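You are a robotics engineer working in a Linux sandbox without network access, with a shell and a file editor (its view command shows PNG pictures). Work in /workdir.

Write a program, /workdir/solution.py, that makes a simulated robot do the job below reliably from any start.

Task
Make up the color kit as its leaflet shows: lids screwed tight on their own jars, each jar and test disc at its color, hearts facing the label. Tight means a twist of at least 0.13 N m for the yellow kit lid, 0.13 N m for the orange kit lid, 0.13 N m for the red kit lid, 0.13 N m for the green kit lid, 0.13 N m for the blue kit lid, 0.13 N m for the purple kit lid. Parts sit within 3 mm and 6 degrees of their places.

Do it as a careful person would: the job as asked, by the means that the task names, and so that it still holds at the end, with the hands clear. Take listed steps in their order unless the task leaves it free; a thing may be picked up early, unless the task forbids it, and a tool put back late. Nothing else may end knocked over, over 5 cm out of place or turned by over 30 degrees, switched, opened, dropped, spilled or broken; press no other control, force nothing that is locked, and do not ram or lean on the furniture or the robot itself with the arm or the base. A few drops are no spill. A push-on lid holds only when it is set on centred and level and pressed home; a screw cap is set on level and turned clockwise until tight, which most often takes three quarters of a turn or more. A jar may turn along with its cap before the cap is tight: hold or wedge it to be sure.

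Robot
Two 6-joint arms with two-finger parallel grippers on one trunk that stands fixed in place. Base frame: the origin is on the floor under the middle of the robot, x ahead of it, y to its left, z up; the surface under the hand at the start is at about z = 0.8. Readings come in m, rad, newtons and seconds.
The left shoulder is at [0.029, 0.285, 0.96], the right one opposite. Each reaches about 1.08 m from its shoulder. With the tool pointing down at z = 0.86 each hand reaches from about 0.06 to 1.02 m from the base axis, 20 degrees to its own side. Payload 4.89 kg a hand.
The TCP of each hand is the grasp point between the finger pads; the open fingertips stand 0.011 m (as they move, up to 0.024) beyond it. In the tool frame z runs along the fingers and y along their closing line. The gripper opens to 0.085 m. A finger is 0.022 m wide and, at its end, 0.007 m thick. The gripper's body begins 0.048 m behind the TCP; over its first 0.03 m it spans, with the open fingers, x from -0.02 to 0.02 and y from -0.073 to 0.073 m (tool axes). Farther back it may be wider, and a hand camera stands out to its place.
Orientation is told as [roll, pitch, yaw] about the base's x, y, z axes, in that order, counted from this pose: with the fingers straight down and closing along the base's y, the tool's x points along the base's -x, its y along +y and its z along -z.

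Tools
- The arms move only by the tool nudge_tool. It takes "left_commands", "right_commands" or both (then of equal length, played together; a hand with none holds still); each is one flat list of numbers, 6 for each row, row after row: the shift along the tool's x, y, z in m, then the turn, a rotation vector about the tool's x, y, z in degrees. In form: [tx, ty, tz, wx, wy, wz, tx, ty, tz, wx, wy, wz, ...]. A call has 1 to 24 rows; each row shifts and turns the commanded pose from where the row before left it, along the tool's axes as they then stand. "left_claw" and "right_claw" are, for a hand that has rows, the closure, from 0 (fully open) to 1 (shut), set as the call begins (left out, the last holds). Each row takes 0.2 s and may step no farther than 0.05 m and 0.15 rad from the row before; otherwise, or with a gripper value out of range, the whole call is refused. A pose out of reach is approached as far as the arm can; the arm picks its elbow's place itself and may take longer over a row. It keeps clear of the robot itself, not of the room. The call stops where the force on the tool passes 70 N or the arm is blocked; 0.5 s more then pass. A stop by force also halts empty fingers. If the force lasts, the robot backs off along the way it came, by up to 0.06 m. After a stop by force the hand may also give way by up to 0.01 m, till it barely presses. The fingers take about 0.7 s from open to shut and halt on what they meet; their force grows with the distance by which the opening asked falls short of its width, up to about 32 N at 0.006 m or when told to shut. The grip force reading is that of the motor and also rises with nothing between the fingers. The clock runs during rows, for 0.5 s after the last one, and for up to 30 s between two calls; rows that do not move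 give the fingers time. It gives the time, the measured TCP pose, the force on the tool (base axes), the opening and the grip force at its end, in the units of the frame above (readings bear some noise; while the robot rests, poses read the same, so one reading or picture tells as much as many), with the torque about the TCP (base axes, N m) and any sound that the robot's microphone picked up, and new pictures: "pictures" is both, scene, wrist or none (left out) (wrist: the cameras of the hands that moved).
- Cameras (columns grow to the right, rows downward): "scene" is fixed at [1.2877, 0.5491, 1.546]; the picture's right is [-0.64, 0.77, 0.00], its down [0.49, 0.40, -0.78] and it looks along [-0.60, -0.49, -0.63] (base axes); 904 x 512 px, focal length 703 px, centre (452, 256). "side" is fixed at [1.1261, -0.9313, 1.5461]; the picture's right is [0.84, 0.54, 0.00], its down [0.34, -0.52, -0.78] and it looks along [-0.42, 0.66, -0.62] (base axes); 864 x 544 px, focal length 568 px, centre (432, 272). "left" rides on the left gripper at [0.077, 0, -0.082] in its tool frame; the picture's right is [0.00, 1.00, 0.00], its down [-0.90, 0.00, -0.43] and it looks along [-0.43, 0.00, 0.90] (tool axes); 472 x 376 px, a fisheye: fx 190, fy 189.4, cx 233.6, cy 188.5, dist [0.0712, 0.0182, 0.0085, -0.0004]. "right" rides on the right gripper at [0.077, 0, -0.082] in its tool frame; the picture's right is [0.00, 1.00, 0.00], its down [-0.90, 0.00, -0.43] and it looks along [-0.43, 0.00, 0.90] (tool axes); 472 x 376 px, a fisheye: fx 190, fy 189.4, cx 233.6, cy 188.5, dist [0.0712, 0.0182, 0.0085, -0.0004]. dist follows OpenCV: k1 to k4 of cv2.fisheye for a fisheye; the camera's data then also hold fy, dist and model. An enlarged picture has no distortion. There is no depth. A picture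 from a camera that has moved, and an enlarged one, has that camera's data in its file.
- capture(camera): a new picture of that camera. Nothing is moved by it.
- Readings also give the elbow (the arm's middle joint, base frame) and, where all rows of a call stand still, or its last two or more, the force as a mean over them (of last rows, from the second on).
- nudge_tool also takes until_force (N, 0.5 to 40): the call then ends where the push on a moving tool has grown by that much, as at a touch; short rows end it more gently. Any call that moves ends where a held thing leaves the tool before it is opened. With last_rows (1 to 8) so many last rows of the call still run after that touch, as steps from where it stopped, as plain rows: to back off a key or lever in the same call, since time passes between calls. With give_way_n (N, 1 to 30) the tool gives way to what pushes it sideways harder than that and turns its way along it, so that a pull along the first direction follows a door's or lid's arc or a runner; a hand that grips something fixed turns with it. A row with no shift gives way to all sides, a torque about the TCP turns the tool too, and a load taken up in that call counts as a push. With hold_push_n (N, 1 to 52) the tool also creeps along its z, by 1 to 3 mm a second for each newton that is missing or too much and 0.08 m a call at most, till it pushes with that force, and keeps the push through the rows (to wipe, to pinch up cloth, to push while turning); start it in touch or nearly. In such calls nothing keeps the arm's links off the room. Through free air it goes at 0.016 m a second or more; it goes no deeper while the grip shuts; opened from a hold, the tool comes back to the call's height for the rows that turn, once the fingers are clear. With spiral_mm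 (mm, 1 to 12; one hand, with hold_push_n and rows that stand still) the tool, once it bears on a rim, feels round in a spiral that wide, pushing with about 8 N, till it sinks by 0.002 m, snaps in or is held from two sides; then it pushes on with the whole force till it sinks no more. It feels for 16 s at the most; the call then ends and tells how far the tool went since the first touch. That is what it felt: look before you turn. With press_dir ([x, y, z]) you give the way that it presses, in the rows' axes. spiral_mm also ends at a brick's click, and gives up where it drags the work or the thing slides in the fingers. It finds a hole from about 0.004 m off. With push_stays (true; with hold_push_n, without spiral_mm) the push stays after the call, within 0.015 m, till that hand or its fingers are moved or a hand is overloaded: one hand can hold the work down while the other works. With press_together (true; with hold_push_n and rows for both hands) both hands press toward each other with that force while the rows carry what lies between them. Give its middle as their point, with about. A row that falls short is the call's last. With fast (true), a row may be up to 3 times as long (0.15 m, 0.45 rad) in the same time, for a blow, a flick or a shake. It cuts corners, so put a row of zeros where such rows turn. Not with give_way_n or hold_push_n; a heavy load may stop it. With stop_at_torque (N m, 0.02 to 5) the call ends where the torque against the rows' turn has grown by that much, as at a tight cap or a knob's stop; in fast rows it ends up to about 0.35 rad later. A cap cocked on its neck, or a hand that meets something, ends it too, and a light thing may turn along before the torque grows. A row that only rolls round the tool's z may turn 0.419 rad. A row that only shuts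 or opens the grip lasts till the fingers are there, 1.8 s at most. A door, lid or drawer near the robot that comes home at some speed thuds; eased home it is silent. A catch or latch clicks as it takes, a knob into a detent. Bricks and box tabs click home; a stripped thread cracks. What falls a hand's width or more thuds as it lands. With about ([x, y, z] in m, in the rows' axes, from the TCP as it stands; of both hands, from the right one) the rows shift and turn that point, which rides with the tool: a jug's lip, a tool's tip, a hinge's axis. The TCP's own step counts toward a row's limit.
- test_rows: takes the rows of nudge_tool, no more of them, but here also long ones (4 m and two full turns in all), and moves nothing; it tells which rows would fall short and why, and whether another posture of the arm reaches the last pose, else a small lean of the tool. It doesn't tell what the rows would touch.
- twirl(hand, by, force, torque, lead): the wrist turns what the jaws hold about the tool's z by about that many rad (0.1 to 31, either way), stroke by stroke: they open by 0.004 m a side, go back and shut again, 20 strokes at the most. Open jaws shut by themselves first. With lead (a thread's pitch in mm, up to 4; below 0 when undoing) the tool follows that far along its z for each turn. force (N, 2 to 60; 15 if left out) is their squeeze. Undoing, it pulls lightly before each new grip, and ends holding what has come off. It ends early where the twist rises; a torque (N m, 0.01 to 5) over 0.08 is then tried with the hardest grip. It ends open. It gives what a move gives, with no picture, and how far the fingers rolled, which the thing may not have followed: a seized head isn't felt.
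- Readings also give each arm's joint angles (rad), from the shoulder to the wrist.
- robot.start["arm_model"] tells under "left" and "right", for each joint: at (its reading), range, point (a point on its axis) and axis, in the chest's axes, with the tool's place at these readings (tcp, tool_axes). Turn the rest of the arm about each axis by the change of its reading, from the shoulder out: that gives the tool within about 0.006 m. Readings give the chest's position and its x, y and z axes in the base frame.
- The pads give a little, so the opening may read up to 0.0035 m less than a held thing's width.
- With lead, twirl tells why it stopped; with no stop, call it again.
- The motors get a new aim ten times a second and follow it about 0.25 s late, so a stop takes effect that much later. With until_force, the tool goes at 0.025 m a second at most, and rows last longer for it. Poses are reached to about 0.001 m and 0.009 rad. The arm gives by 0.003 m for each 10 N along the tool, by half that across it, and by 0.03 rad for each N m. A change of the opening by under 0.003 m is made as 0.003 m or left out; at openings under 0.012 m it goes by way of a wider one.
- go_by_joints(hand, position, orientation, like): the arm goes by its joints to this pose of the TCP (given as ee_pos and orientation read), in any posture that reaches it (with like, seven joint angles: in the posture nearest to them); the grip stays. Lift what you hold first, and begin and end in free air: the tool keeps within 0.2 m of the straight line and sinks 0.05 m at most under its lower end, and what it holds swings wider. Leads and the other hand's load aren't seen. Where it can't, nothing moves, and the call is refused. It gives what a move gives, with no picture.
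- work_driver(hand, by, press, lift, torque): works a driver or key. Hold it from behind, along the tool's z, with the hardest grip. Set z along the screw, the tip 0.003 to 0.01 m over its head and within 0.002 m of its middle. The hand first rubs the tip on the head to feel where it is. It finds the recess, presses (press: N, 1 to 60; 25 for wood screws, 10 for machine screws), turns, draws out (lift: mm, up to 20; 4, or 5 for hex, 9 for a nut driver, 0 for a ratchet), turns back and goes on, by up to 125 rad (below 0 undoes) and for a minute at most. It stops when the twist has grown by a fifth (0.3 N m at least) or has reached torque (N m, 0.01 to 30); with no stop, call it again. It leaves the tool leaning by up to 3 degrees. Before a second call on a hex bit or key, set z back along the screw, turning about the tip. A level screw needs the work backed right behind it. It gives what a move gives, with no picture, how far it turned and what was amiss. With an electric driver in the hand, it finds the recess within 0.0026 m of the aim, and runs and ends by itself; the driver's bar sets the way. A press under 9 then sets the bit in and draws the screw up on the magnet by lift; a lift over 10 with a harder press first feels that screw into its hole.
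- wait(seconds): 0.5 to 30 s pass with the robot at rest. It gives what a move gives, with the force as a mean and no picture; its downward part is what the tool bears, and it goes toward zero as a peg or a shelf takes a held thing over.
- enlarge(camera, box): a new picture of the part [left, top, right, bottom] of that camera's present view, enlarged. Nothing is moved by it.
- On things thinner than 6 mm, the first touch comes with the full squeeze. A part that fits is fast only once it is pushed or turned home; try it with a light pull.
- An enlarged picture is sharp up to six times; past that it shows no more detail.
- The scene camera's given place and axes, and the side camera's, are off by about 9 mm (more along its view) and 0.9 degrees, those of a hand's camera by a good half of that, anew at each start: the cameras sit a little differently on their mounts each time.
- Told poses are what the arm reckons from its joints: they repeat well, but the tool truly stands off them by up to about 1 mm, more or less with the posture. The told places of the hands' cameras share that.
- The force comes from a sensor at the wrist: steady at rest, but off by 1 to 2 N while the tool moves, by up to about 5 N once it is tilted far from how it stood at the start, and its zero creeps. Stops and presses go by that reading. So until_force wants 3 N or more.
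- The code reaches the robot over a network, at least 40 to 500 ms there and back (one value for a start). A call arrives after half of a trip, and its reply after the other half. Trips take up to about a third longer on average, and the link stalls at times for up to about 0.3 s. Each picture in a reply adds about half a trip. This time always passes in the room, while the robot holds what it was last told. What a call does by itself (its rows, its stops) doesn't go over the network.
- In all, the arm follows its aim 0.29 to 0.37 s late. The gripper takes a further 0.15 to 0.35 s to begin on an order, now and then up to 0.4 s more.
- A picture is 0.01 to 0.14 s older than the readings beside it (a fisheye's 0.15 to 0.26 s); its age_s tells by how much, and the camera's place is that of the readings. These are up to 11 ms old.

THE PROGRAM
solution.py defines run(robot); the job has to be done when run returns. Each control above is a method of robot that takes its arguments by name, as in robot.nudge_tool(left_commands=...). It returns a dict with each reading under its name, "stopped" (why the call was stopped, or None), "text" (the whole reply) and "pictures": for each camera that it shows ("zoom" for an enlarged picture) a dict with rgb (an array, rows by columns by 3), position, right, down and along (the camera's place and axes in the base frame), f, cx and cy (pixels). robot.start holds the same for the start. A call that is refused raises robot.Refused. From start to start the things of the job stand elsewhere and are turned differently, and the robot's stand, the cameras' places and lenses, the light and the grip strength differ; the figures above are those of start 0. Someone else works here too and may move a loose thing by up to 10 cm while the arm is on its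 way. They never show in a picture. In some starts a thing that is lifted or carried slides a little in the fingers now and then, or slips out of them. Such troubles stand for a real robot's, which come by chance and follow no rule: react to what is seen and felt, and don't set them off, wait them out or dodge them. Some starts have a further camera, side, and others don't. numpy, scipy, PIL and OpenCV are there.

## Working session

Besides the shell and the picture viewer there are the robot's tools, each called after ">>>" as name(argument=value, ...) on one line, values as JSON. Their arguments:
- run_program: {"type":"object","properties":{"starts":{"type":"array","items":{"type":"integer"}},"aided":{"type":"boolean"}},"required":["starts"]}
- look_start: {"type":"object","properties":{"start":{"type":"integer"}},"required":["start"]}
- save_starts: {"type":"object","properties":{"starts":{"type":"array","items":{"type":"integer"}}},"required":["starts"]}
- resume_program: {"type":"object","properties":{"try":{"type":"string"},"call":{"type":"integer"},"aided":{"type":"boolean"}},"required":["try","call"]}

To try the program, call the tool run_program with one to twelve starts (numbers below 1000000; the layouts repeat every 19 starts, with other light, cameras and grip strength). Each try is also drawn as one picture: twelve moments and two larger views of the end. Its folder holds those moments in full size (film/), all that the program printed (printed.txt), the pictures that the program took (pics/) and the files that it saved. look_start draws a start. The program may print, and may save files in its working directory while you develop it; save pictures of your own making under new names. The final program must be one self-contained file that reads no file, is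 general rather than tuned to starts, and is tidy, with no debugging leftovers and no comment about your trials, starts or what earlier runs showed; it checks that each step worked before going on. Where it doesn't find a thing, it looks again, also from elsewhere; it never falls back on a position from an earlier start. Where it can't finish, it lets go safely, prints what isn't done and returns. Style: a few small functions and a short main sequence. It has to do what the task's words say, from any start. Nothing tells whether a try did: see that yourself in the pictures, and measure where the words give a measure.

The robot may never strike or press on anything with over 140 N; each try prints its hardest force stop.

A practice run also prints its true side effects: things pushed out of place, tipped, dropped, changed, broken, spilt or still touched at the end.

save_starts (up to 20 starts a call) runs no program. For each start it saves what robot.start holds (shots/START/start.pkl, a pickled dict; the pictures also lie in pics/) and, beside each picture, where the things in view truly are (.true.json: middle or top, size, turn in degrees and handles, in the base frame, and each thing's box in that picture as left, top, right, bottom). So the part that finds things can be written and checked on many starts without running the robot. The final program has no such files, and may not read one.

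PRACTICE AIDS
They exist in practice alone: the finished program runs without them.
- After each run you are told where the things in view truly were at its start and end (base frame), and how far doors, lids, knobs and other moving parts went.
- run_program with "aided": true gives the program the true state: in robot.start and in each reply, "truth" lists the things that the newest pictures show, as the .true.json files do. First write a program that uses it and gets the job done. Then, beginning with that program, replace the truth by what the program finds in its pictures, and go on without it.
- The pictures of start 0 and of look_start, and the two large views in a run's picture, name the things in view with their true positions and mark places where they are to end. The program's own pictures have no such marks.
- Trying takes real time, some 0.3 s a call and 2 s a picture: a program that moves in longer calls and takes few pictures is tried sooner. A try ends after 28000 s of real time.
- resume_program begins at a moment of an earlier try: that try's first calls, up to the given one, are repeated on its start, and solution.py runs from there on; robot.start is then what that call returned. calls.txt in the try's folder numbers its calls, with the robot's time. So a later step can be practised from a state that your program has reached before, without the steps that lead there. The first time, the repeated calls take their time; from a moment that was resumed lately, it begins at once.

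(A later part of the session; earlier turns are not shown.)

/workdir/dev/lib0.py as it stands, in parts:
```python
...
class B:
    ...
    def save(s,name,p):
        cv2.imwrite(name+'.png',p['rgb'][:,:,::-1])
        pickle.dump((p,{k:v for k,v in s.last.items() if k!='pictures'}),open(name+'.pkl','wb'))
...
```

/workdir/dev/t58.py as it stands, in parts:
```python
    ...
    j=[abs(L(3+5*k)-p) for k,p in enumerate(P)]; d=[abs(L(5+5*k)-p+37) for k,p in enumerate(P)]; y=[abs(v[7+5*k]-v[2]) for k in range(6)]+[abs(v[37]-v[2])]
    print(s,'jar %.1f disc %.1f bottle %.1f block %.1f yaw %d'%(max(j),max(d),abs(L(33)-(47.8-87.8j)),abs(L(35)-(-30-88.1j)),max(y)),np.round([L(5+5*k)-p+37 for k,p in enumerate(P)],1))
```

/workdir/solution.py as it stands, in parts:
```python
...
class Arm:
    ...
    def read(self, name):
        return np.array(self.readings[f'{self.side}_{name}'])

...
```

```bash
cd /workdir; for p in p1 p2 p3; do cp dev/$p.py dev/${p}_033.py; done; cp runs/029_start57/solution.py dev/solution_029.py; grep -c "hooks\|pickle\|open(" solution.py; tail -5 solution.py
```

```text
0
        job.arm.park()
    except Trouble as trouble:
        print(trouble)
    undone = ', '.join(str(part) for part in parts if not part.done)
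    print(f'Not done: {undone}.' if undone else 'The kit is made up.')
```

>>> run_program(starts=[76,77,79,80,82,84,88,91,92,94,105,109])

```text
start 76: the program ran to its end; ended at 1222 s after 772 calls; force stops 0; side effects: none; picture: runs/033_start76/film.png
truly, at the start (base frame, m): color kit rack middle [0.627, 0.05, 0.813], turned -90.0 degrees; yellow kit jar middle [0.647, 0.31, 0.82], turned 30.0 degrees; yellow test disc middle [0.638, -0.233, 0.826], turned -90.0 degrees; orange kit jar middle [0.726, 0.208, 0.82], turned 29.0 degrees; orange test disc middle [0.698, -0.233, 0.826], turned -90.0 degrees; red kit jar middle [0.627, 0.375, 0.82], turned -90.0 degrees; red test disc middle [0.638, -0.123, 0.826], turned -90.0 degrees; green kit jar middle [0.745, 0.378, 0.817], turned -7.0 degrees; green test disc middle [0.698, -0.178, 0.826], turned -90.0 degrees; blue kit jar middle [0.627, 0.231, 0.82], turned -90.0 degrees; blue test disc middle [0.698, -0.123, 0.826], turned -90.0 degrees; purple kit jar middle [0.738, 0.291, 0.819], turned -59.0 degrees; purple test disc middle [0.638, -0.178, 0.826], turned -90.0 degrees; green kit bottle middle [0.725, -0.311, 0.834], turned -45.0 degrees; graphite block middle [0.587, -0.302, 0.812], turned -87.0 degrees; yellow kit lid middle [0.511, -0.111, 0.809], turned 4.0 degrees
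truly, at the end (base frame, m): color kit rack middle [0.638, 0.045, 0.813], turned -92.0 degrees; yellow kit jar middle [0.696, 0.126, 0.828], turned -45.0 degrees; yellow test disc middle [0.66, 0.127, 0.827], turned -93.0 degrees; orange kit jar middle [0.694, 0.071, 0.828], turned -53.0 degrees; orange test disc middle [0.657, 0.074, 0.827], turned -91.0 degrees; red kit jar middle [0.691, 0.015, 0.828], turned 139.0 degrees; red test disc middle [0.655, 0.018, 0.827], turned -92.0 degrees; green kit jar middle [0.617, 0.13, 0.828], turned -18.0 degrees; green test disc middle [0.579, 0.133, 0.827], turned -92.0 degrees; blue kit jar middle [0.615, 0.074, 0.828], turned 175.0 degrees; blue test disc middle [0.576, 0.077, 0.827], turned -93.0 degrees; purple kit jar middle [0.612, 0.018, 0.828], turned -93.0 degrees; purple test disc middle [0.576, 0.019, 0.827], turned -91.0 degrees; green kit bottle middle [0.683, -0.044, 0.839], turned -49.0 degrees; graphite block middle [0.605, -0.041, 0.824], turned -92.0 degrees; yellow kit lid middle [0.696, 0.126, 0.839], turned -99.0 degrees
The kit is made up.

start 77: the program ran to its end; ended at 1473 s after 817 calls; force stops 0; side effects: none; picture: runs/033_start77/film.png
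truly, at the start (base frame, m): color kit rack middle [0.631, -0.023, 0.813], turned -92.0 degrees; yellow kit jar middle [0.638, 0.229, 0.82], turned -92.0 degrees; yellow test disc middle [0.633, -0.307, 0.826], turned -92.0 degrees; orange kit jar middle [0.704, 0.155, 0.82], turned -92.0 degrees; orange test disc middle [0.693, -0.308, 0.826], turned -92.0 degrees; red kit jar middle [0.692, 0.311, 0.82], turned -126.0 degrees; red test disc middle [0.637, -0.197, 0.826], turned -92.0 degrees; green kit jar middle [0.75, 0.279, 0.819], turned 109.0 degrees; green test disc middle [0.695, -0.253, 0.826], turned -92.0 degrees; blue kit jar middle [0.597, 0.164, 0.82], turned 139.0 degrees; blue test disc middle [0.697, -0.198, 0.826], turned -92.0 degrees; purple kit jar middle [0.706, 0.227, 0.82], turned -92.0 degrees; purple test disc middle [0.635, -0.252, 0.826], turned -92.0 degrees; green kit bottle middle [0.681, -0.373, 0.834], turned -92.0 degrees; graphite block middle [0.58, -0.374, 0.812], turned -89.0 degrees; yellow kit lid middle [0.545, -0.177, 0.811], turned 163.0 degrees
truly, at the end (base frame, m): color kit rack middle [0.64, -0.038, 0.813], turned -93.0 degrees; yellow kit jar middle [0.698, 0.043, 0.828], turned -113.0 degrees; yellow test disc middle [0.662, 0.047, 0.827], turned -92.0 degrees; orange kit jar middle [0.696, -0.013, 0.828], turned -156.0 degrees; orange test disc middle [0.659, -0.012, 0.827], turned -93.0 degrees; red kit jar middle [0.694, -0.068, 0.828], turned 162.0 degrees; red test disc middle [0.657, -0.068, 0.827], turned -94.0 degrees; green kit jar middle [0.619, 0.047, 0.828], turned 102.0 degrees; green test disc middle [0.581, 0.048, 0.827], turned -94.0 degrees; blue kit jar middle [0.617, -0.009, 0.828],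 turned 87.0 degrees; blue test disc middle [0.58, -0.008, 0.827], turned -92.0 degrees; purple kit jar middle [0.615, -0.065, 0.828], turned -120.0 degrees; purple test disc middle [0.578, -0.064, 0.827], turned -93.0 degrees; green kit bottle middle [0.685, -0.128, 0.839], turned -95.0 degrees; graphite block middle [0.607, -0.123, 0.824], turned -93.0 degrees; yellow kit lid middle [0.698, 0.043, 0.839], turned 68.0 degrees
blue jar: the fingers did not get it
The kit is made up.

start 79: the program ran to its end; ended at 1569 s after 803 calls; force stops 0; side effects: none; picture: runs/033_start79/film.png
truly, at the start (base frame, m): color kit rack middle [0.581, -0.034, 0.813], turned -91.0 degrees; yellow kit jar middle [0.591, 0.244, 0.82], turned 137.0 degrees; yellow test disc middle [0.586, -0.317, 0.826], turned -91.0 degrees; orange kit jar middle [0.652, 0.146, 0.82], turned -91.0 degrees; orange test disc middle [0.646, -0.318, 0.826], turned -91.0 degrees; red kit jar middle [0.589, 0.362, 0.817], turned 126.0 degrees; red test disc middle [0.588, -0.207, 0.826], turned -91.0 degrees; green kit jar middle [0.683, 0.302, 0.82], turned -91.0 degrees; green test disc middle [0.647, -0.263, 0.826], turned -91.0 degrees; blue kit jar middle [0.584, 0.147, 0.82], turned -91.0 degrees; blue test disc middle [0.648, -0.208, 0.826], turned -91.0 degrees; purple kit jar middle [0.653, 0.243, 0.82], turned 104.0 degrees; purple test disc middle [0.587, -0.262, 0.826], turned -91.0 degrees; green kit bottle middle [0.634, -0.383, 0.834], turned -91.0 degrees; graphite block middle [0.534, -0.385, 0.812], turned -88.0 degrees; yellow kit lid middle [0.511, -0.203, 0.811], turned -114.0 degrees
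truly, at the end (base frame, m): color kit rack middle [0.593, -0.036, 0.813], turned -92.0 degrees; yellow kit jar middle [0.651, 0.045, 0.828], turned 71.0 degrees; yellow test disc middle [0.613, 0.046, 0.827], turned -91.0 degrees; orange kit jar middle [0.649, -0.012, 0.828], turned -76.0 degrees; orange test disc middle [0.612, -0.011, 0.827], turned -92.0 degrees; red kit jar middle [0.647, -0.067, 0.828], turned 30.0 degrees; red test disc middle [0.61, -0.064, 0.827], turned -92.0 degrees; green kit jar middle [0.573, 0.048, 0.828], turned -135.0 degrees; green test disc middle [0.535, 0.049, 0.827], turned -92.0 degrees; blue kit jar middle [0.57, -0.008, 0.828], turned -143.0 degrees; blue test disc middle [0.531, -0.007, 0.827], turned -91.0 degrees; purple kit jar middle [0.568, -0.064, 0.828], turned 66.0 degrees; purple test disc middle [0.529, -0.061, 0.827], turned -91.0 degrees; green kit bottle middle [0.638, -0.126, 0.839], turned -94.0 degrees; graphite block middle [0.56, -0.124, 0.824], turned -93.0 degrees; yellow kit lid middle [0.651, 0.045, 0.839], turned 134.0 degrees
orange jar: the fingers did not get it
The kit is made up.

start 80: the program ran to its end; ended at 1324 s after 757 calls; force stops 0; side effects: none; picture: runs/033_start80/film.png
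truly, at the start (base frame, m): color kit rack middle [0.499, 0.054, 0.813], turned -86.0 degrees; yellow kit jar middle [0.477, 0.303, 0.82], turned -90.0 degrees; yellow test disc middle [0.488, -0.233, 0.826], turned -90.0 degrees; orange kit jar middle [0.566, 0.218, 0.82], turned -146.0 degrees; orange test disc middle [0.548, -0.233, 0.826], turned -90.0 degrees; red kit jar middle [0.488, 0.411, 0.82], turned -143.0 degrees; red test disc middle [0.488, -0.123, 0.826], turned -90.0 degrees; green kit jar middle [0.581, 0.387, 0.82], turned -94.0 degrees; green test disc middle [0.548, -0.178, 0.826], turned -90.0 degrees; blue kit jar middle [0.477, 0.231, 0.82], turned -90.0 degrees; blue test disc middle [0.548, -0.123, 0.826], turned -90.0 degrees; purple kit jar middle [0.545, 0.303, 0.82], turned -90.0 degrees; purple test disc middle [0.488, -0.178, 0.826], turned -90.0 degrees; green kit bottle middle [0.579, -0.308, 0.834], turned 28.0 degrees; graphite block middle [0.496, -0.306, 0.812], turned 81.0 degrees; yellow kit lid middle [0.374, -0.113, 0.811], turned -160.0 degrees
truly, at the end (base frame, m): color kit rack middle [0.505, 0.051, 0.813], turned -88.0 degrees; yellow kit jar middle [0.557, 0.136, 0.828], turned -151.0 degrees; yellow test disc middle [0.519, 0.137, 0.827], turned -88.0 degrees; orange kit jar middle [0.559, 0.08, 0.828], turned 124.0 degrees; orange test disc middle [0.52, 0.081, 0.827], turned -89.0 degrees; red kit jar middle [0.561, 0.025, 0.828], turned -159.0 degrees; red test disc middle [0.524, 0.025, 0.827], turned -87.0 degrees; green kit jar middle [0.478, 0.133, 0.828], turned -144.0 degrees; green test disc middle [0.44, 0.131, 0.827], turned -88.0 degrees; blue kit jar middle [0.48, 0.078, 0.828], turned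 -138.0 degrees; blue test disc middle [0.442, 0.078, 0.827], turned -88.0 degrees; purple kit jar middle [0.482, 0.022, 0.828], turned -127.0 degrees; purple test disc middle [0.444, 0.022, 0.827], turned -88.0 degrees; green kit bottle middle [0.556, -0.035, 0.839], turned 30.0 degrees; graphite block middle [0.477, -0.038, 0.824], turned 92.0 degrees; yellow kit lid middle [0.557, 0.136, 0.839], turned 18.0 degrees
The kit is made up.

start 82: the program ran to its end; ended at 1442 s after 822 calls; force stops 0; side effects: none; picture: runs/033_start82/film.png
truly, at the start (base frame, m): color kit rack middle [0.527, -0.05, 0.813], turned -90.0 degrees; yellow kit jar middle [0.535, 0.23, 0.82], turned 127.0 degrees; yellow test disc middle [0.538, -0.333, 0.826], turned -90.0 degrees; orange kit jar middle [0.637, 0.13, 0.819], turned -96.0 degrees; orange test disc middle [0.598, -0.333, 0.826], turned -90.0 degrees; red kit jar middle [0.548, 0.325, 0.82], turned 156.0 degrees; red test disc middle [0.538, -0.223, 0.826], turned -90.0 degrees; green kit jar middle [0.613, 0.312, 0.82], turned 93.0 degrees; green test disc middle [0.598, -0.278, 0.826], turned -90.0 degrees; blue kit jar middle [0.527, 0.131, 0.82], turned -90.0 degrees; blue test disc middle [0.598, -0.223, 0.826], turned -90.0 degrees; purple kit jar middle [0.625, 0.222, 0.82], turned -163.0 degrees; purple test disc middle [0.538, -0.278, 0.826], turned -90.0 degrees; green kit bottle middle [0.587, -0.398, 0.834], turned -90.0 degrees; graphite block middle [0.487, -0.402, 0.812], turned -87.0 degrees; yellow kit lid middle [0.409, -0.221, 0.808], turned 80.0 degrees
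truly, at the end (base frame, m): color kit rack middle [0.53, -0.055, 0.813], turned -90.0 degrees; yellow kit jar middle [0.584, 0.028, 0.828], turned 89.0 degrees; yellow test disc middle [0.547, 0.03, 0.827], turned -89.0 degrees; orange kit jar middle [0.585, -0.027, 0.828], turned -103.0 degrees; orange test disc middle [0.548, -0.026, 0.827], turned -89.0 degrees; red kit jar middle [0.585, -0.083, 0.828], turned 87.0 degrees; red test disc middle [0.548, -0.082, 0.827], turned -90.0 degrees; green kit jar middle [0.506, 0.029, 0.828], turned 91.0 degrees; green test disc middle [0.469, 0.028, 0.827], turned -90.0 degrees; blue kit jar middle [0.506, -0.027, 0.828], turned -141.0 degrees; blue test disc middle [0.469, -0.026, 0.827], turned -89.0 degrees; purple kit jar middle [0.506, -0.083, 0.828], turned 163.0 degrees; purple test disc middle [0.469, -0.082, 0.827], turned -89.0 degrees; green kit bottle middle [0.578, -0.142, 0.839], turned -91.0 degrees; graphite block middle [0.5, -0.143, 0.824], turned -90.0 degrees; yellow kit lid middle [0.584, 0.028, 0.839], turned -93.0 degrees
purple jar: not in the fingers
blue lid: the fingers did not get it
The kit is made up.

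start 84: the program ran to its end; ended at 1453 s after 859 calls; force stops 0; side effects: none; picture: runs/033_start84/film.png
truly, at the start (base frame, m): color kit rack middle [0.683, 0.003, 0.813], turned -90.0 degrees; yellow kit jar middle [0.683, 0.256, 0.82], turned -90.0 degrees; yellow test disc middle [0.694, -0.28, 0.826], turned -90.0 degrees; orange kit jar middle [0.751, 0.184, 0.82], turned -90.0 degrees; orange test disc middle [0.754, -0.28, 0.826], turned -90.0 degrees; red kit jar middle [0.682, 0.328, 0.82], turned -90.0 degrees; red test disc middle [0.694, -0.17, 0.826], turned -90.0 degrees; green kit jar middle [0.768, 0.35, 0.82], turned 17.0 degrees; green test disc middle [0.754, -0.225, 0.826], turned -90.0 degrees; blue kit jar middle [0.683, 0.184, 0.82], turned -90.0 degrees; blue test disc middle [0.754, -0.17, 0.826], turned -90.0 degrees; purple kit jar middle [0.751, 0.256, 0.82], turned -90.0 degrees; purple test disc middle [0.694, -0.225, 0.826], turned -90.0 degrees; green kit bottle middle [0.744, -0.345, 0.834], turned -90.0 degrees; graphite block middle [0.644, -0.35, 0.812], turned -87.0 degrees; yellow kit lid middle [0.617, -0.168, 0.811], turned -113.0 degrees
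truly, at the end (base frame, m): color kit rack middle [0.696, -0.001, 0.813], turned -94.0 degrees; yellow kit jar middle [0.755, 0.078, 0.828], turned 158.0 degrees; yellow test disc middle [0.718, 0.083, 0.827], turned -94.0 degrees; orange kit jar middle [0.752, 0.023, 0.828], turned -165.0 degrees; orange test disc middle [0.714, 0.024, 0.827], turned -94.0 degrees; red kit jar middle [0.748, -0.033, 0.828], turned -160.0 degrees; red test disc middle [0.71, -0.029, 0.827], turned -94.0 degrees; green kit jar middle [0.677, 0.084, 0.828], turned -53.0 degrees; green test disc middle [0.639, 0.088, 0.827], turned -94.0 degrees; blue kit jar middle [0.673, 0.027, 0.828], turned 160.0 degrees; blue test disc middle [0.635, 0.032, 0.827], turned -94.0 degrees; purple kit jar middle [0.67, -0.028, 0.828], turned -124.0 degrees; purple test disc middle [0.632, -0.027, 0.827], turned -94.0 degrees; green kit bottle middle [0.738, -0.093, 0.839], turned -98.0 degrees; graphite block middle [0.661, -0.087, 0.824], turned -93.0 degrees; yellow kit lid middle [0.755, 0.078, 0.839], turned 134.0 degrees
blue jar: the fingers did not get it
red disc: not in the fingers
The kit is made up.

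start 88: the program ran to its end; ended at 1375 s after 824 calls; force stops 0; side effects: none; picture: runs/033_start88/film.png
truly, at the start (base frame, m): color kit rack middle [0.677, 0.1, 0.813], turned -90.0 degrees; yellow kit jar middle [0.677, 0.353, 0.82], turned -90.0 degrees; yellow test disc middle [0.688, -0.183, 0.826], turned -90.0 degrees; orange kit jar middle [0.76, 0.266, 0.82], turned 175.0 degrees; orange test disc middle [0.748, -0.183, 0.826], turned -90.0 degrees; red kit jar middle [0.724, 0.459, 0.82], turned 22.0 degrees; red test disc middle [0.688, -0.073, 0.826], turned -90.0 degrees; green kit jar middle [0.791, 0.425, 0.818], turned -156.0 degrees; green test disc middle [0.748, -0.128, 0.826], turned -90.0 degrees; blue kit jar middle [0.677, 0.281, 0.82], turned -90.0 degrees; blue test disc middle [0.748, -0.073, 0.826], turned -90.0 degrees; purple kit jar middle [0.779, 0.353, 0.82], turned -56.0 degrees; purple test disc middle [0.688, -0.128, 0.826], turned -90.0 degrees; green kit bottle middle [0.77, -0.249, 0.834], turned 165.0 degrees; graphite block middle [0.637, -0.252, 0.812], turned -87.0 degrees; yellow kit lid middle [0.611, -0.07, 0.811], turned -113.0 degrees
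truly, at the end (base frame, m): color kit rack middle [0.684, 0.095, 0.813], turned -93.0 degrees; yellow kit jar middle [0.744, 0.175, 0.828], turned -102.0 degrees; yellow test disc middle [0.707, 0.179, 0.827], turned -92.0 degrees; orange kit jar middle [0.74, 0.119, 0.828], turned 84.0 degrees; orange test disc middle [0.704, 0.123, 0.827], turned -92.0 degrees; red kit jar middle [0.737, 0.063, 0.828], turned -48.0 degrees; red test disc middle [0.701, 0.067, 0.827], turned -93.0 degrees; green kit jar middle [0.665, 0.18, 0.828], turned -168.0 degrees; green test disc middle [0.628, 0.181, 0.827], turned -94.0 degrees; blue kit jar middle [0.661, 0.124, 0.828], turned 142.0 degrees; blue test disc middle [0.624, 0.128, 0.827], turned -93.0 degrees; purple kit jar middle [0.658, 0.068, 0.828], turned -101.0 degrees; purple test disc middle [0.62, 0.069, 0.827], turned -93.0 degrees; green kit bottle middle [0.727, 0.005, 0.839], turned 165.0 degrees; graphite block middle [0.65, 0.009, 0.824], turned -93.0 degrees; yellow kit lid middle [0.744, 0.175, 0.839], turned 145.0 degrees
purple lid: not on its jar
green disc: not in the fingers
The kit is made up.

start 91: the program ran to its end; ended at 1489 s after 841 calls; force stops 0; side effects: none; picture: runs/033_start91/film.png
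truly, at the start (base frame, m): color kit rack middle [0.627, -0.05, 0.813], turned -90.0 degrees; yellow kit jar middle [0.639, 0.181, 0.82], turned 31.0 degrees; yellow test disc middle [0.638, -0.333, 0.826], turned -90.0 degrees; orange kit jar middle [0.738, 0.138, 0.819], turned -157.0 degrees; orange test disc middle [0.698, -0.333, 0.826], turned -90.0 degrees; red kit jar middle [0.627, 0.275, 0.82], turned -90.0 degrees; red test disc middle [0.638, -0.223, 0.826], turned -90.0 degrees; green kit jar middle [0.695, 0.325, 0.82], turned 140.0 degrees; green test disc middle [0.698, -0.278, 0.826], turned -90.0 degrees; blue kit jar middle [0.665, 0.105, 0.82], turned -10.0 degrees; blue test disc middle [0.698, -0.223, 0.826], turned -90.0 degrees; purple kit jar middle [0.716, 0.258, 0.82], turned 37.0 degrees; purple test disc middle [0.638, -0.278, 0.826], turned -90.0 degrees; green kit bottle middle [0.663, -0.394, 0.834], turned 67.0 degrees; graphite block middle [0.587, -0.402, 0.812], turned -87.0 degrees; yellow kit lid middle [0.561, -0.22, 0.811], turned -113.0 degrees
truly, at the end (base frame, m): color kit rack middle [0.635, -0.055, 0.813], turned -92.0 degrees; yellow kit jar middle [0.692, 0.027, 0.828], turned -42.0 degrees; yellow test disc middle [0.654, 0.03, 0.827], turned -92.0 degrees; orange kit jar middle [0.69, -0.029, 0.828], turned -174.0 degrees; orange test disc middle [0.653, -0.026, 0.827], turned -91.0 degrees; red kit jar middle [0.689, -0.085, 0.828], turned -121.0 degrees; red test disc middle [0.65, -0.082, 0.827], turned -93.0 degrees; green kit jar middle [0.613, 0.03, 0.828], turned 72.0 degrees; green test disc middle [0.576, 0.03, 0.827], turned -92.0 degrees; blue kit jar middle [0.611, -0.026, 0.828], turned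 -77.0 degrees; blue test disc middle [0.574, -0.024, 0.827], turned -92.0 degrees; purple kit jar middle [0.61, -0.082, 0.828], turned -92.0 degrees; purple test disc middle [0.571, -0.082, 0.827], turned -91.0 degrees; green kit bottle middle [0.681, -0.144, 0.839], turned 64.0 degrees; graphite block middle [0.601, -0.141, 0.824], turned -91.0 degrees; yellow kit lid middle [0.692, 0.027, 0.839], turned 145.0 degrees
red jar: the fingers did not get it
The kit is made up.

start 92: the program ran to its end; ended at 1507 s after 770 calls; force stops 0; side effects: none; picture: runs/033_start92/film.png
truly, at the start (base frame, m): color kit rack middle [0.577, 0.0, 0.813], turned -90.0 degrees; yellow kit jar middle [0.577, 0.253, 0.82], turned -90.0 degrees; yellow test disc middle [0.588, -0.283, 0.826], turned -90.0 degrees; orange kit jar middle [0.639, 0.169, 0.82], turned 96.0 degrees; orange test disc middle [0.648, -0.283, 0.826], turned -90.0 degrees; red kit jar middle [0.577, 0.325, 0.82], turned -90.0 degrees; red test disc middle [0.588, -0.173, 0.826], turned -90.0 degrees; green kit jar middle [0.695, 0.353, 0.818], turned -177.0 degrees; green test disc middle [0.648, -0.228, 0.826], turned -90.0 degrees; blue kit jar middle [0.577, 0.181, 0.82], turned -90.0 degrees; blue test disc middle [0.648, -0.173, 0.826], turned -90.0 degrees; purple kit jar middle [0.675, 0.24, 0.82], turned 132.0 degrees; purple test disc middle [0.588, -0.228, 0.826], turned -90.0 degrees; green kit bottle middle [0.53, -0.306, 0.834], turned -144.0 degrees; graphite block middle [0.537, -0.352, 0.812], turned -87.0 degrees; yellow kit lid middle [0.511, -0.17, 0.811], turned -113.0 degrees
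truly, at the end (base frame, m): color kit rack middle [0.59, -0.006, 0.813], turned -93.0 degrees; yellow kit jar middle [0.65, 0.075, 0.828], turned -136.0 degrees; yellow test disc middle [0.611, 0.078, 0.827], turned -93.0 degrees; orange kit jar middle [0.646, 0.018, 0.828], turned 8.0 degrees; orange test disc middle [0.609, 0.02, 0.827], turned -93.0 degrees; red kit jar middle [0.643, -0.038, 0.828], turned -143.0 degrees; red test disc middle [0.606, -0.033, 0.827], turned -92.0 degrees; green kit jar middle [0.571, 0.079, 0.828], turned 174.0 degrees; green test disc middle [0.532, 0.08, 0.827], turned -92.0 degrees; blue kit jar middle [0.568, 0.023, 0.828], turned -58.0 degrees; blue test disc middle [0.529, 0.027, 0.827], turned -93.0 degrees; purple kit jar middle [0.564, -0.033, 0.828], turned 83.0 degrees; purple test disc middle [0.527, -0.029, 0.827], turned -94.0 degrees; green kit bottle middle [0.634, -0.096, 0.839], turned -149.0 degrees; graphite block middle [0.556, -0.092, 0.824], turned -93.0 degrees; yellow kit lid middle [0.65, 0.075, 0.839], turned 156.0 degrees
The kit is made up.

start 94: the program ran to its end; ended at 1827 s after 1072 calls; force stops 0; side effects: none; picture: runs/033_start94/film.png
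truly, at the start (base frame, m): color kit rack middle [0.674, -0.034, 0.813], turned -90.0 degrees; yellow kit jar middle [0.627, 0.203, 0.82], turned -90.0 degrees; yellow test disc middle [0.638, -0.333, 0.826], turned -90.0 degrees; orange kit jar middle [0.673, 0.136, 0.82], turned -144.0 degrees; orange test disc middle [0.698, -0.333, 0.826], turned -90.0 degrees; red kit jar middle [0.615, 0.316, 0.82], turned 28.0 degrees; red test disc middle [0.638, -0.223, 0.826], turned -90.0 degrees; green kit jar middle [0.725, 0.272, 0.82], turned 157.0 degrees; green test disc middle [0.698, -0.278, 0.826], turned -90.0 degrees; blue kit jar middle [0.602, 0.128, 0.82], turned 9.0 degrees; blue test disc middle [0.698, -0.223, 0.826], turned -90.0 degrees; purple kit jar middle [0.695, 0.203, 0.82], turned -90.0 degrees; purple test disc middle [0.638, -0.278, 0.826], turned -90.0 degrees; green kit bottle middle [0.687, -0.398, 0.834], turned -90.0 degrees; graphite block middle [0.587, -0.402, 0.812], turned -87.0 degrees; yellow kit lid middle [0.548, -0.135, 0.811], turned -138.0 degrees
truly, at the end (base frame, m): color kit rack middle [0.688, -0.04, 0.813], turned -90.0 degrees; yellow kit jar middle [0.742, 0.043, 0.828], turned -153.0 degrees; yellow test disc middle [0.704, 0.042, 0.827], turned -89.0 degrees; orange kit jar middle [0.742, -0.013, 0.828], turned 123.0 degrees; orange test disc middle [0.706, -0.014, 0.827], turned -91.0 degrees; red kit jar middle [0.742, -0.069, 0.828], turned 3.0 degrees; red test disc middle [0.703, -0.068, 0.827], turned -90.0 degrees; green kit jar middle [0.664, 0.043, 0.828], turned 94.0 degrees; green test disc middle [0.625, 0.045, 0.827], turned -90.0 degrees; blue kit jar middle [0.664, -0.013, 0.828], turned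 -18.0 degrees; blue test disc middle [0.625, -0.011, 0.827], turned -91.0 degrees; purple kit jar middle [0.663, -0.068, 0.828], turned -123.0 degrees; purple test disc middle [0.625, -0.069, 0.827], turned -89.0 degrees; green kit bottle middle [0.736, -0.128, 0.839], turned -90.0 degrees; graphite block middle [0.658, -0.128, 0.824], turned -90.0 degrees; yellow kit lid middle [0.742, 0.043, 0.839], turned 33.0 degrees
blue jar: not in the fingers
blue jar: the fingers did not get it
blue jar: the fingers did not get it
red jar: the fingers did not get it
The kit is made up.

start 105: the program ran to its end; ended at 1685 s after 841 calls; force stops 0; side effects: none; picture: runs/033_start105/film.png
truly, at the start (base frame, m): color kit rack middle [0.571, 0.056, 0.813], turned -89.0 degrees; yellow kit jar middle [0.568, 0.309, 0.82], turned -89.0 degrees; yellow test disc middle [0.585, -0.227, 0.826], turned -89.0 degrees; orange kit jar middle [0.679, 0.237, 0.819], turned 94.0 degrees; orange test disc middle [0.645, -0.226, 0.826], turned -89.0 degrees; red kit jar middle [0.564, 0.428, 0.82], turned 18.0 degrees; red test disc middle [0.583, -0.117, 0.826], turned -89.0 degrees; green kit jar middle [0.635, 0.382, 0.82], turned -89.0 degrees; green test disc middle [0.644, -0.171, 0.826], turned -89.0 degrees; blue kit jar middle [0.569, 0.237, 0.82], turned -89.0 degrees; blue test disc middle [0.643, -0.116, 0.826], turned -89.0 degrees; purple kit jar middle [0.666, 0.302, 0.82], turned -4.0 degrees; purple test disc middle [0.584, -0.172, 0.826], turned -89.0 degrees; green kit bottle middle [0.718, -0.29, 0.814], turned 90.0 degrees; graphite block middle [0.534, -0.297, 0.812], turned -86.0 degrees; yellow kit lid middle [0.507,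 -0.115, 0.811], turned -112.0 degrees
truly, at the end (base frame, m): color kit rack middle [0.577, 0.05, 0.813], turned -91.0 degrees; yellow kit jar middle [0.632, 0.134, 0.828], turned -108.0 degrees; yellow test disc middle [0.594, 0.133, 0.827], turned -91.0 degrees; orange kit jar middle [0.631, 0.077, 0.828], turned 73.0 degrees; orange test disc middle [0.594, 0.077, 0.827], turned -91.0 degrees; red kit jar middle [0.631, 0.021, 0.828], turned -51.0 degrees; red test disc middle [0.593, 0.023, 0.827], turned -91.0 degrees; green kit jar middle [0.554, 0.135, 0.828], turned 161.0 degrees; green test disc middle [0.515, 0.136, 0.827], turned -91.0 degrees; blue kit jar middle [0.553, 0.078, 0.828], turned 138.0 degrees; blue test disc middle [0.515, 0.078, 0.827], turned -91.0 degrees; purple kit jar middle [0.552, 0.023, 0.828], turned -99.0 degrees; purple test disc middle [0.515, 0.024, 0.827], turned -90.0 degrees; green kit bottle middle [0.623, -0.038, 0.839], turned 80.0 degrees; graphite block middle [0.546, -0.037, 0.824], turned -91.0 degrees; yellow kit lid middle [0.632, 0.134, 0.839], turned 139.0 degrees
orange disc: not in the fingers
The kit is made up.

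start 109: the program ran to its end; ended at 1434 s after 773 calls; force stops 0; side effects: none; picture: runs/033_start109/film.png
truly, at the start (base frame, m): color kit rack middle [0.526, 0.03, 0.813], turned -176.0 degrees; yellow kit jar middle [0.519, 0.309, 0.82], turned -82.0 degrees; yellow test disc middle [0.538, -0.283, 0.826], turned -90.0 degrees; orange kit jar middle [0.595, 0.181, 0.82], turned -90.0 degrees; orange test disc middle [0.598, -0.283, 0.826], turned -90.0 degrees; red kit jar middle [0.532, 0.393, 0.817], turned -89.0 degrees; red test disc middle [0.538, -0.173, 0.826], turned -90.0 degrees; green kit jar middle [0.612, 0.332, 0.82], turned 81.0 degrees; green test disc middle [0.598, -0.228, 0.826], turned -90.0 degrees; blue kit jar middle [0.527, 0.181, 0.82], turned -90.0 degrees; blue test disc middle [0.598, -0.173, 0.826], turned -90.0 degrees; purple kit jar middle [0.595, 0.253, 0.82], turned -90.0 degrees; purple test disc middle [0.538, -0.228, 0.826], turned -90.0 degrees; green kit bottle middle [0.606, -0.361, 0.834], turned -173.0 degrees; graphite block middle [0.487, -0.352, 0.812], turned -87.0 degrees; yellow kit lid middle [0.478, -0.122, 0.811], turned 2.0 degrees
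truly, at the end (base frame, m): color kit rack middle [0.531, 0.031, 0.813], turned -177.0 degrees; yellow kit jar middle [0.618, -0.018, 0.828], turned 81.0 degrees; yellow test disc middle [0.617, 0.02, 0.827], turned -177.0 degrees; orange kit jar middle [0.562, -0.022, 0.828], turned 88.0 degrees; orange test disc middle [0.56, 0.015, 0.827], turned -177.0 degrees; red kit jar middle [0.506, -0.025, 0.828], turned 115.0 degrees; red test disc middle [0.504, 0.014, 0.827], turned -175.0 degrees; green kit jar middle [0.613, 0.06, 0.828], turned -68.0 degrees; green test disc middle [0.612, 0.099, 0.827], turned -177.0 degrees; blue kit jar middle [0.557, 0.057, 0.828], turned 141.0 degrees; blue test disc middle [0.554, 0.093, 0.827], turned -177.0 degrees; purple kit jar middle [0.502, 0.054, 0.828], turned 112.0 degrees; purple test disc middle [0.5, 0.092, 0.827], turned -177.0 degrees; green kit bottle middle [0.447, -0.022, 0.839], turned 100.0 degrees; graphite block middle [0.442, 0.056, 0.824], turned -177.0 degrees; yellow kit lid middle [0.618, -0.018, 0.839], turned 162.0 degrees
The kit is made up.
```

```bash
cd /workdir; cmp solution.py runs/033_start76/solution.py && echo same; python3 - <<'E'
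import re
s=open('dev/t58.py').read()
D='''D={76:"638 45 -92 696 126 660 127 -93 694 71 657 74 -91 691 15 655 18 -92 617 130 579 133 -92 615 74 576 77 -93 612 18 576 19 -91 683 -44 605 -41 -92",
77:"640 -38 -93 698 43 662 47 -92 696 -13 659 -12 -93 694 -68 657 -68 -94 619 47 581 48 -94 617 -9 580 -8 -92 615 -65 578 -64 -93 685 -128 607 -123 -93",
79:"593 -36 -92 651 45 613 46 -91 649 -12 612 -11 -92 647 -67 610 -64 -92 573 48 535 49 -92 570 -8 531 -7 -91 568 -64 529 -61 -91 638 -126 560 -124 -93",
80:"505 51 -88 557 136 519 137 -88 559 80 520 81 -89 561 25 524 25 -87 478 133 440 131 -88 480 78 442 78 -88 482 22 444 22 -88 556 -35 477 -38 -88",
82:"530 -55 -90 584 28 547 30 -89 585 -27 548 -26 -89 585 -83 548 -82 -90 506 29 469 28 -90 506 -27 469 -26 -89 506 -83 469 -82 -89 578 -142 500 -143 -90",
84:"696 -1 -94 755 78 718 83 -94 752 23 714 24 -94 748 -33 710 -29 -94 677 84 639 88 -94 673 27 635 32 -94 670 -28 632 -27 -94 738 -93 661 -87 -93",
88:"684 95 -93 744 175 707 179 -92 740 119 704 123 -92 737 63 701 67 -93 665 180 628 181 -94 661 124 624 128 -93 658 68 620 69 -93 727 5 650 9 -93",
91:"635 -55 -92 692 27 654 30 -92 690 -29 653 -26 -91 689 -85 650 -82 -93 613 30 576 30 -92 611 -26 574 -24 -92 610 -82 571 -82 -91 681 -144 601 -141 -91",
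92:"590 -6 -93 650 75 611 78 -93 646 18 609 20 -93 643 -38 606 -33 -92 571 79 532 80 -92 568 23 529 27 -93 564 -33 527 -29 -94 634 -96 556 -92 -93",
94:"688 -40 -90 742 43 704 42 -89 742 -13 706 -14 -91 742 -69 703 -68 -90 664 43 625 45 -90 664 -13 625 -11 -91 663 -68 625 -69 -89 736 -128 658 -128 -90",
105:"577 50 -91 632 134 594 133 -91 631 77 594 77 -91 631 21 593 23 -91 554 135 515 136 -91 553 78 515 78 -91 552 23 515 24 -90 623 -38 546 -37 -91",
109:"531 31 -177 618 -18 617 20 -177 562 -22 560 15 -177 506 -25 504 14 -175 613 60 612 99 -177 557 57 554 93 -177 502 54 500 92 -177 447 -22 442 56 -177"}
'''
exec(s[:s.index('D={')]+D+s[s.index('P=['):].replace(",np.round([L(5+5*k)-p+37 for k,p in enumerate(P)],1))",")"))
from PIL import Image, ImageDraw
import glob,os
S=list(D); M=Image.new('RGB',(2000,1050)); Z=Image.new('RGB',(14*130,12*130))
for i,s in enumerate(S):
    im=Image.open(sorted(glob.glob(f'runs/033_start{s}/film/*.png'))[-1]).convert('RGB'); w,h=im.size
    c=im.crop((int(w*.15),int(h*.1),int(w*.8),int(h*.85))).resize((500,350),Image.LANCZOS); ImageDraw.Draw(c).text((5,5),str(s),fill='yellow'); M.paste(c,(i%4*500,i//4*350))
    F=sorted(glob.glob(f'runs/033_start{s}/pics/*_zoom.png'),key=lambda f:int(os.path.basename(f).split('_')[0]))[-27::2]
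    for k,f in enumerate(F): Z.paste(Image.open(f).convert('RGB').resize((130,130),Image.LANCZOS),(k*130,i*130))
M.save('v/ends.png'); Z.save('v/a.png')
E
```

```text
same
76 jar 1.5 disc 2.5 bottle 0.5 block 1.0 yaw 1
77 jar 1.7 disc 2.1 bottle 1.9 block 2.1 yaw 1
79 jar 2.3 disc 2.6 bottle 0.7 block 1.0 yaw 1
80 jar 1.4 disc 1.8 bottle 0.2 block 1.1 yaw 1
82 jar 1.0 disc 1.4 bottle 0.8 block 0.1 yaw 1
84 jar 1.7 disc 2.4 bottle 1.2 block 1.1 yaw 1
88 jar 2.0 disc 1.9 bottle 0.2 block 0.7 yaw 1
91 jar 1.0 disc 1.9 bottle 1.4 block 1.4 yaw 1
92 jar 1.7 disc 1.9 bottle 0.9 block 0.7 yaw 1
94 jar 1.4 disc 2.2 bottle 0.3 block 0.1 yaw 1
105 jar 1.1 disc 1.7 bottle 0.7 block 0.8 yaw 1
109 jar 0.8 disc 2.2 bottle 1.4 block 0.7 yaw 2
```

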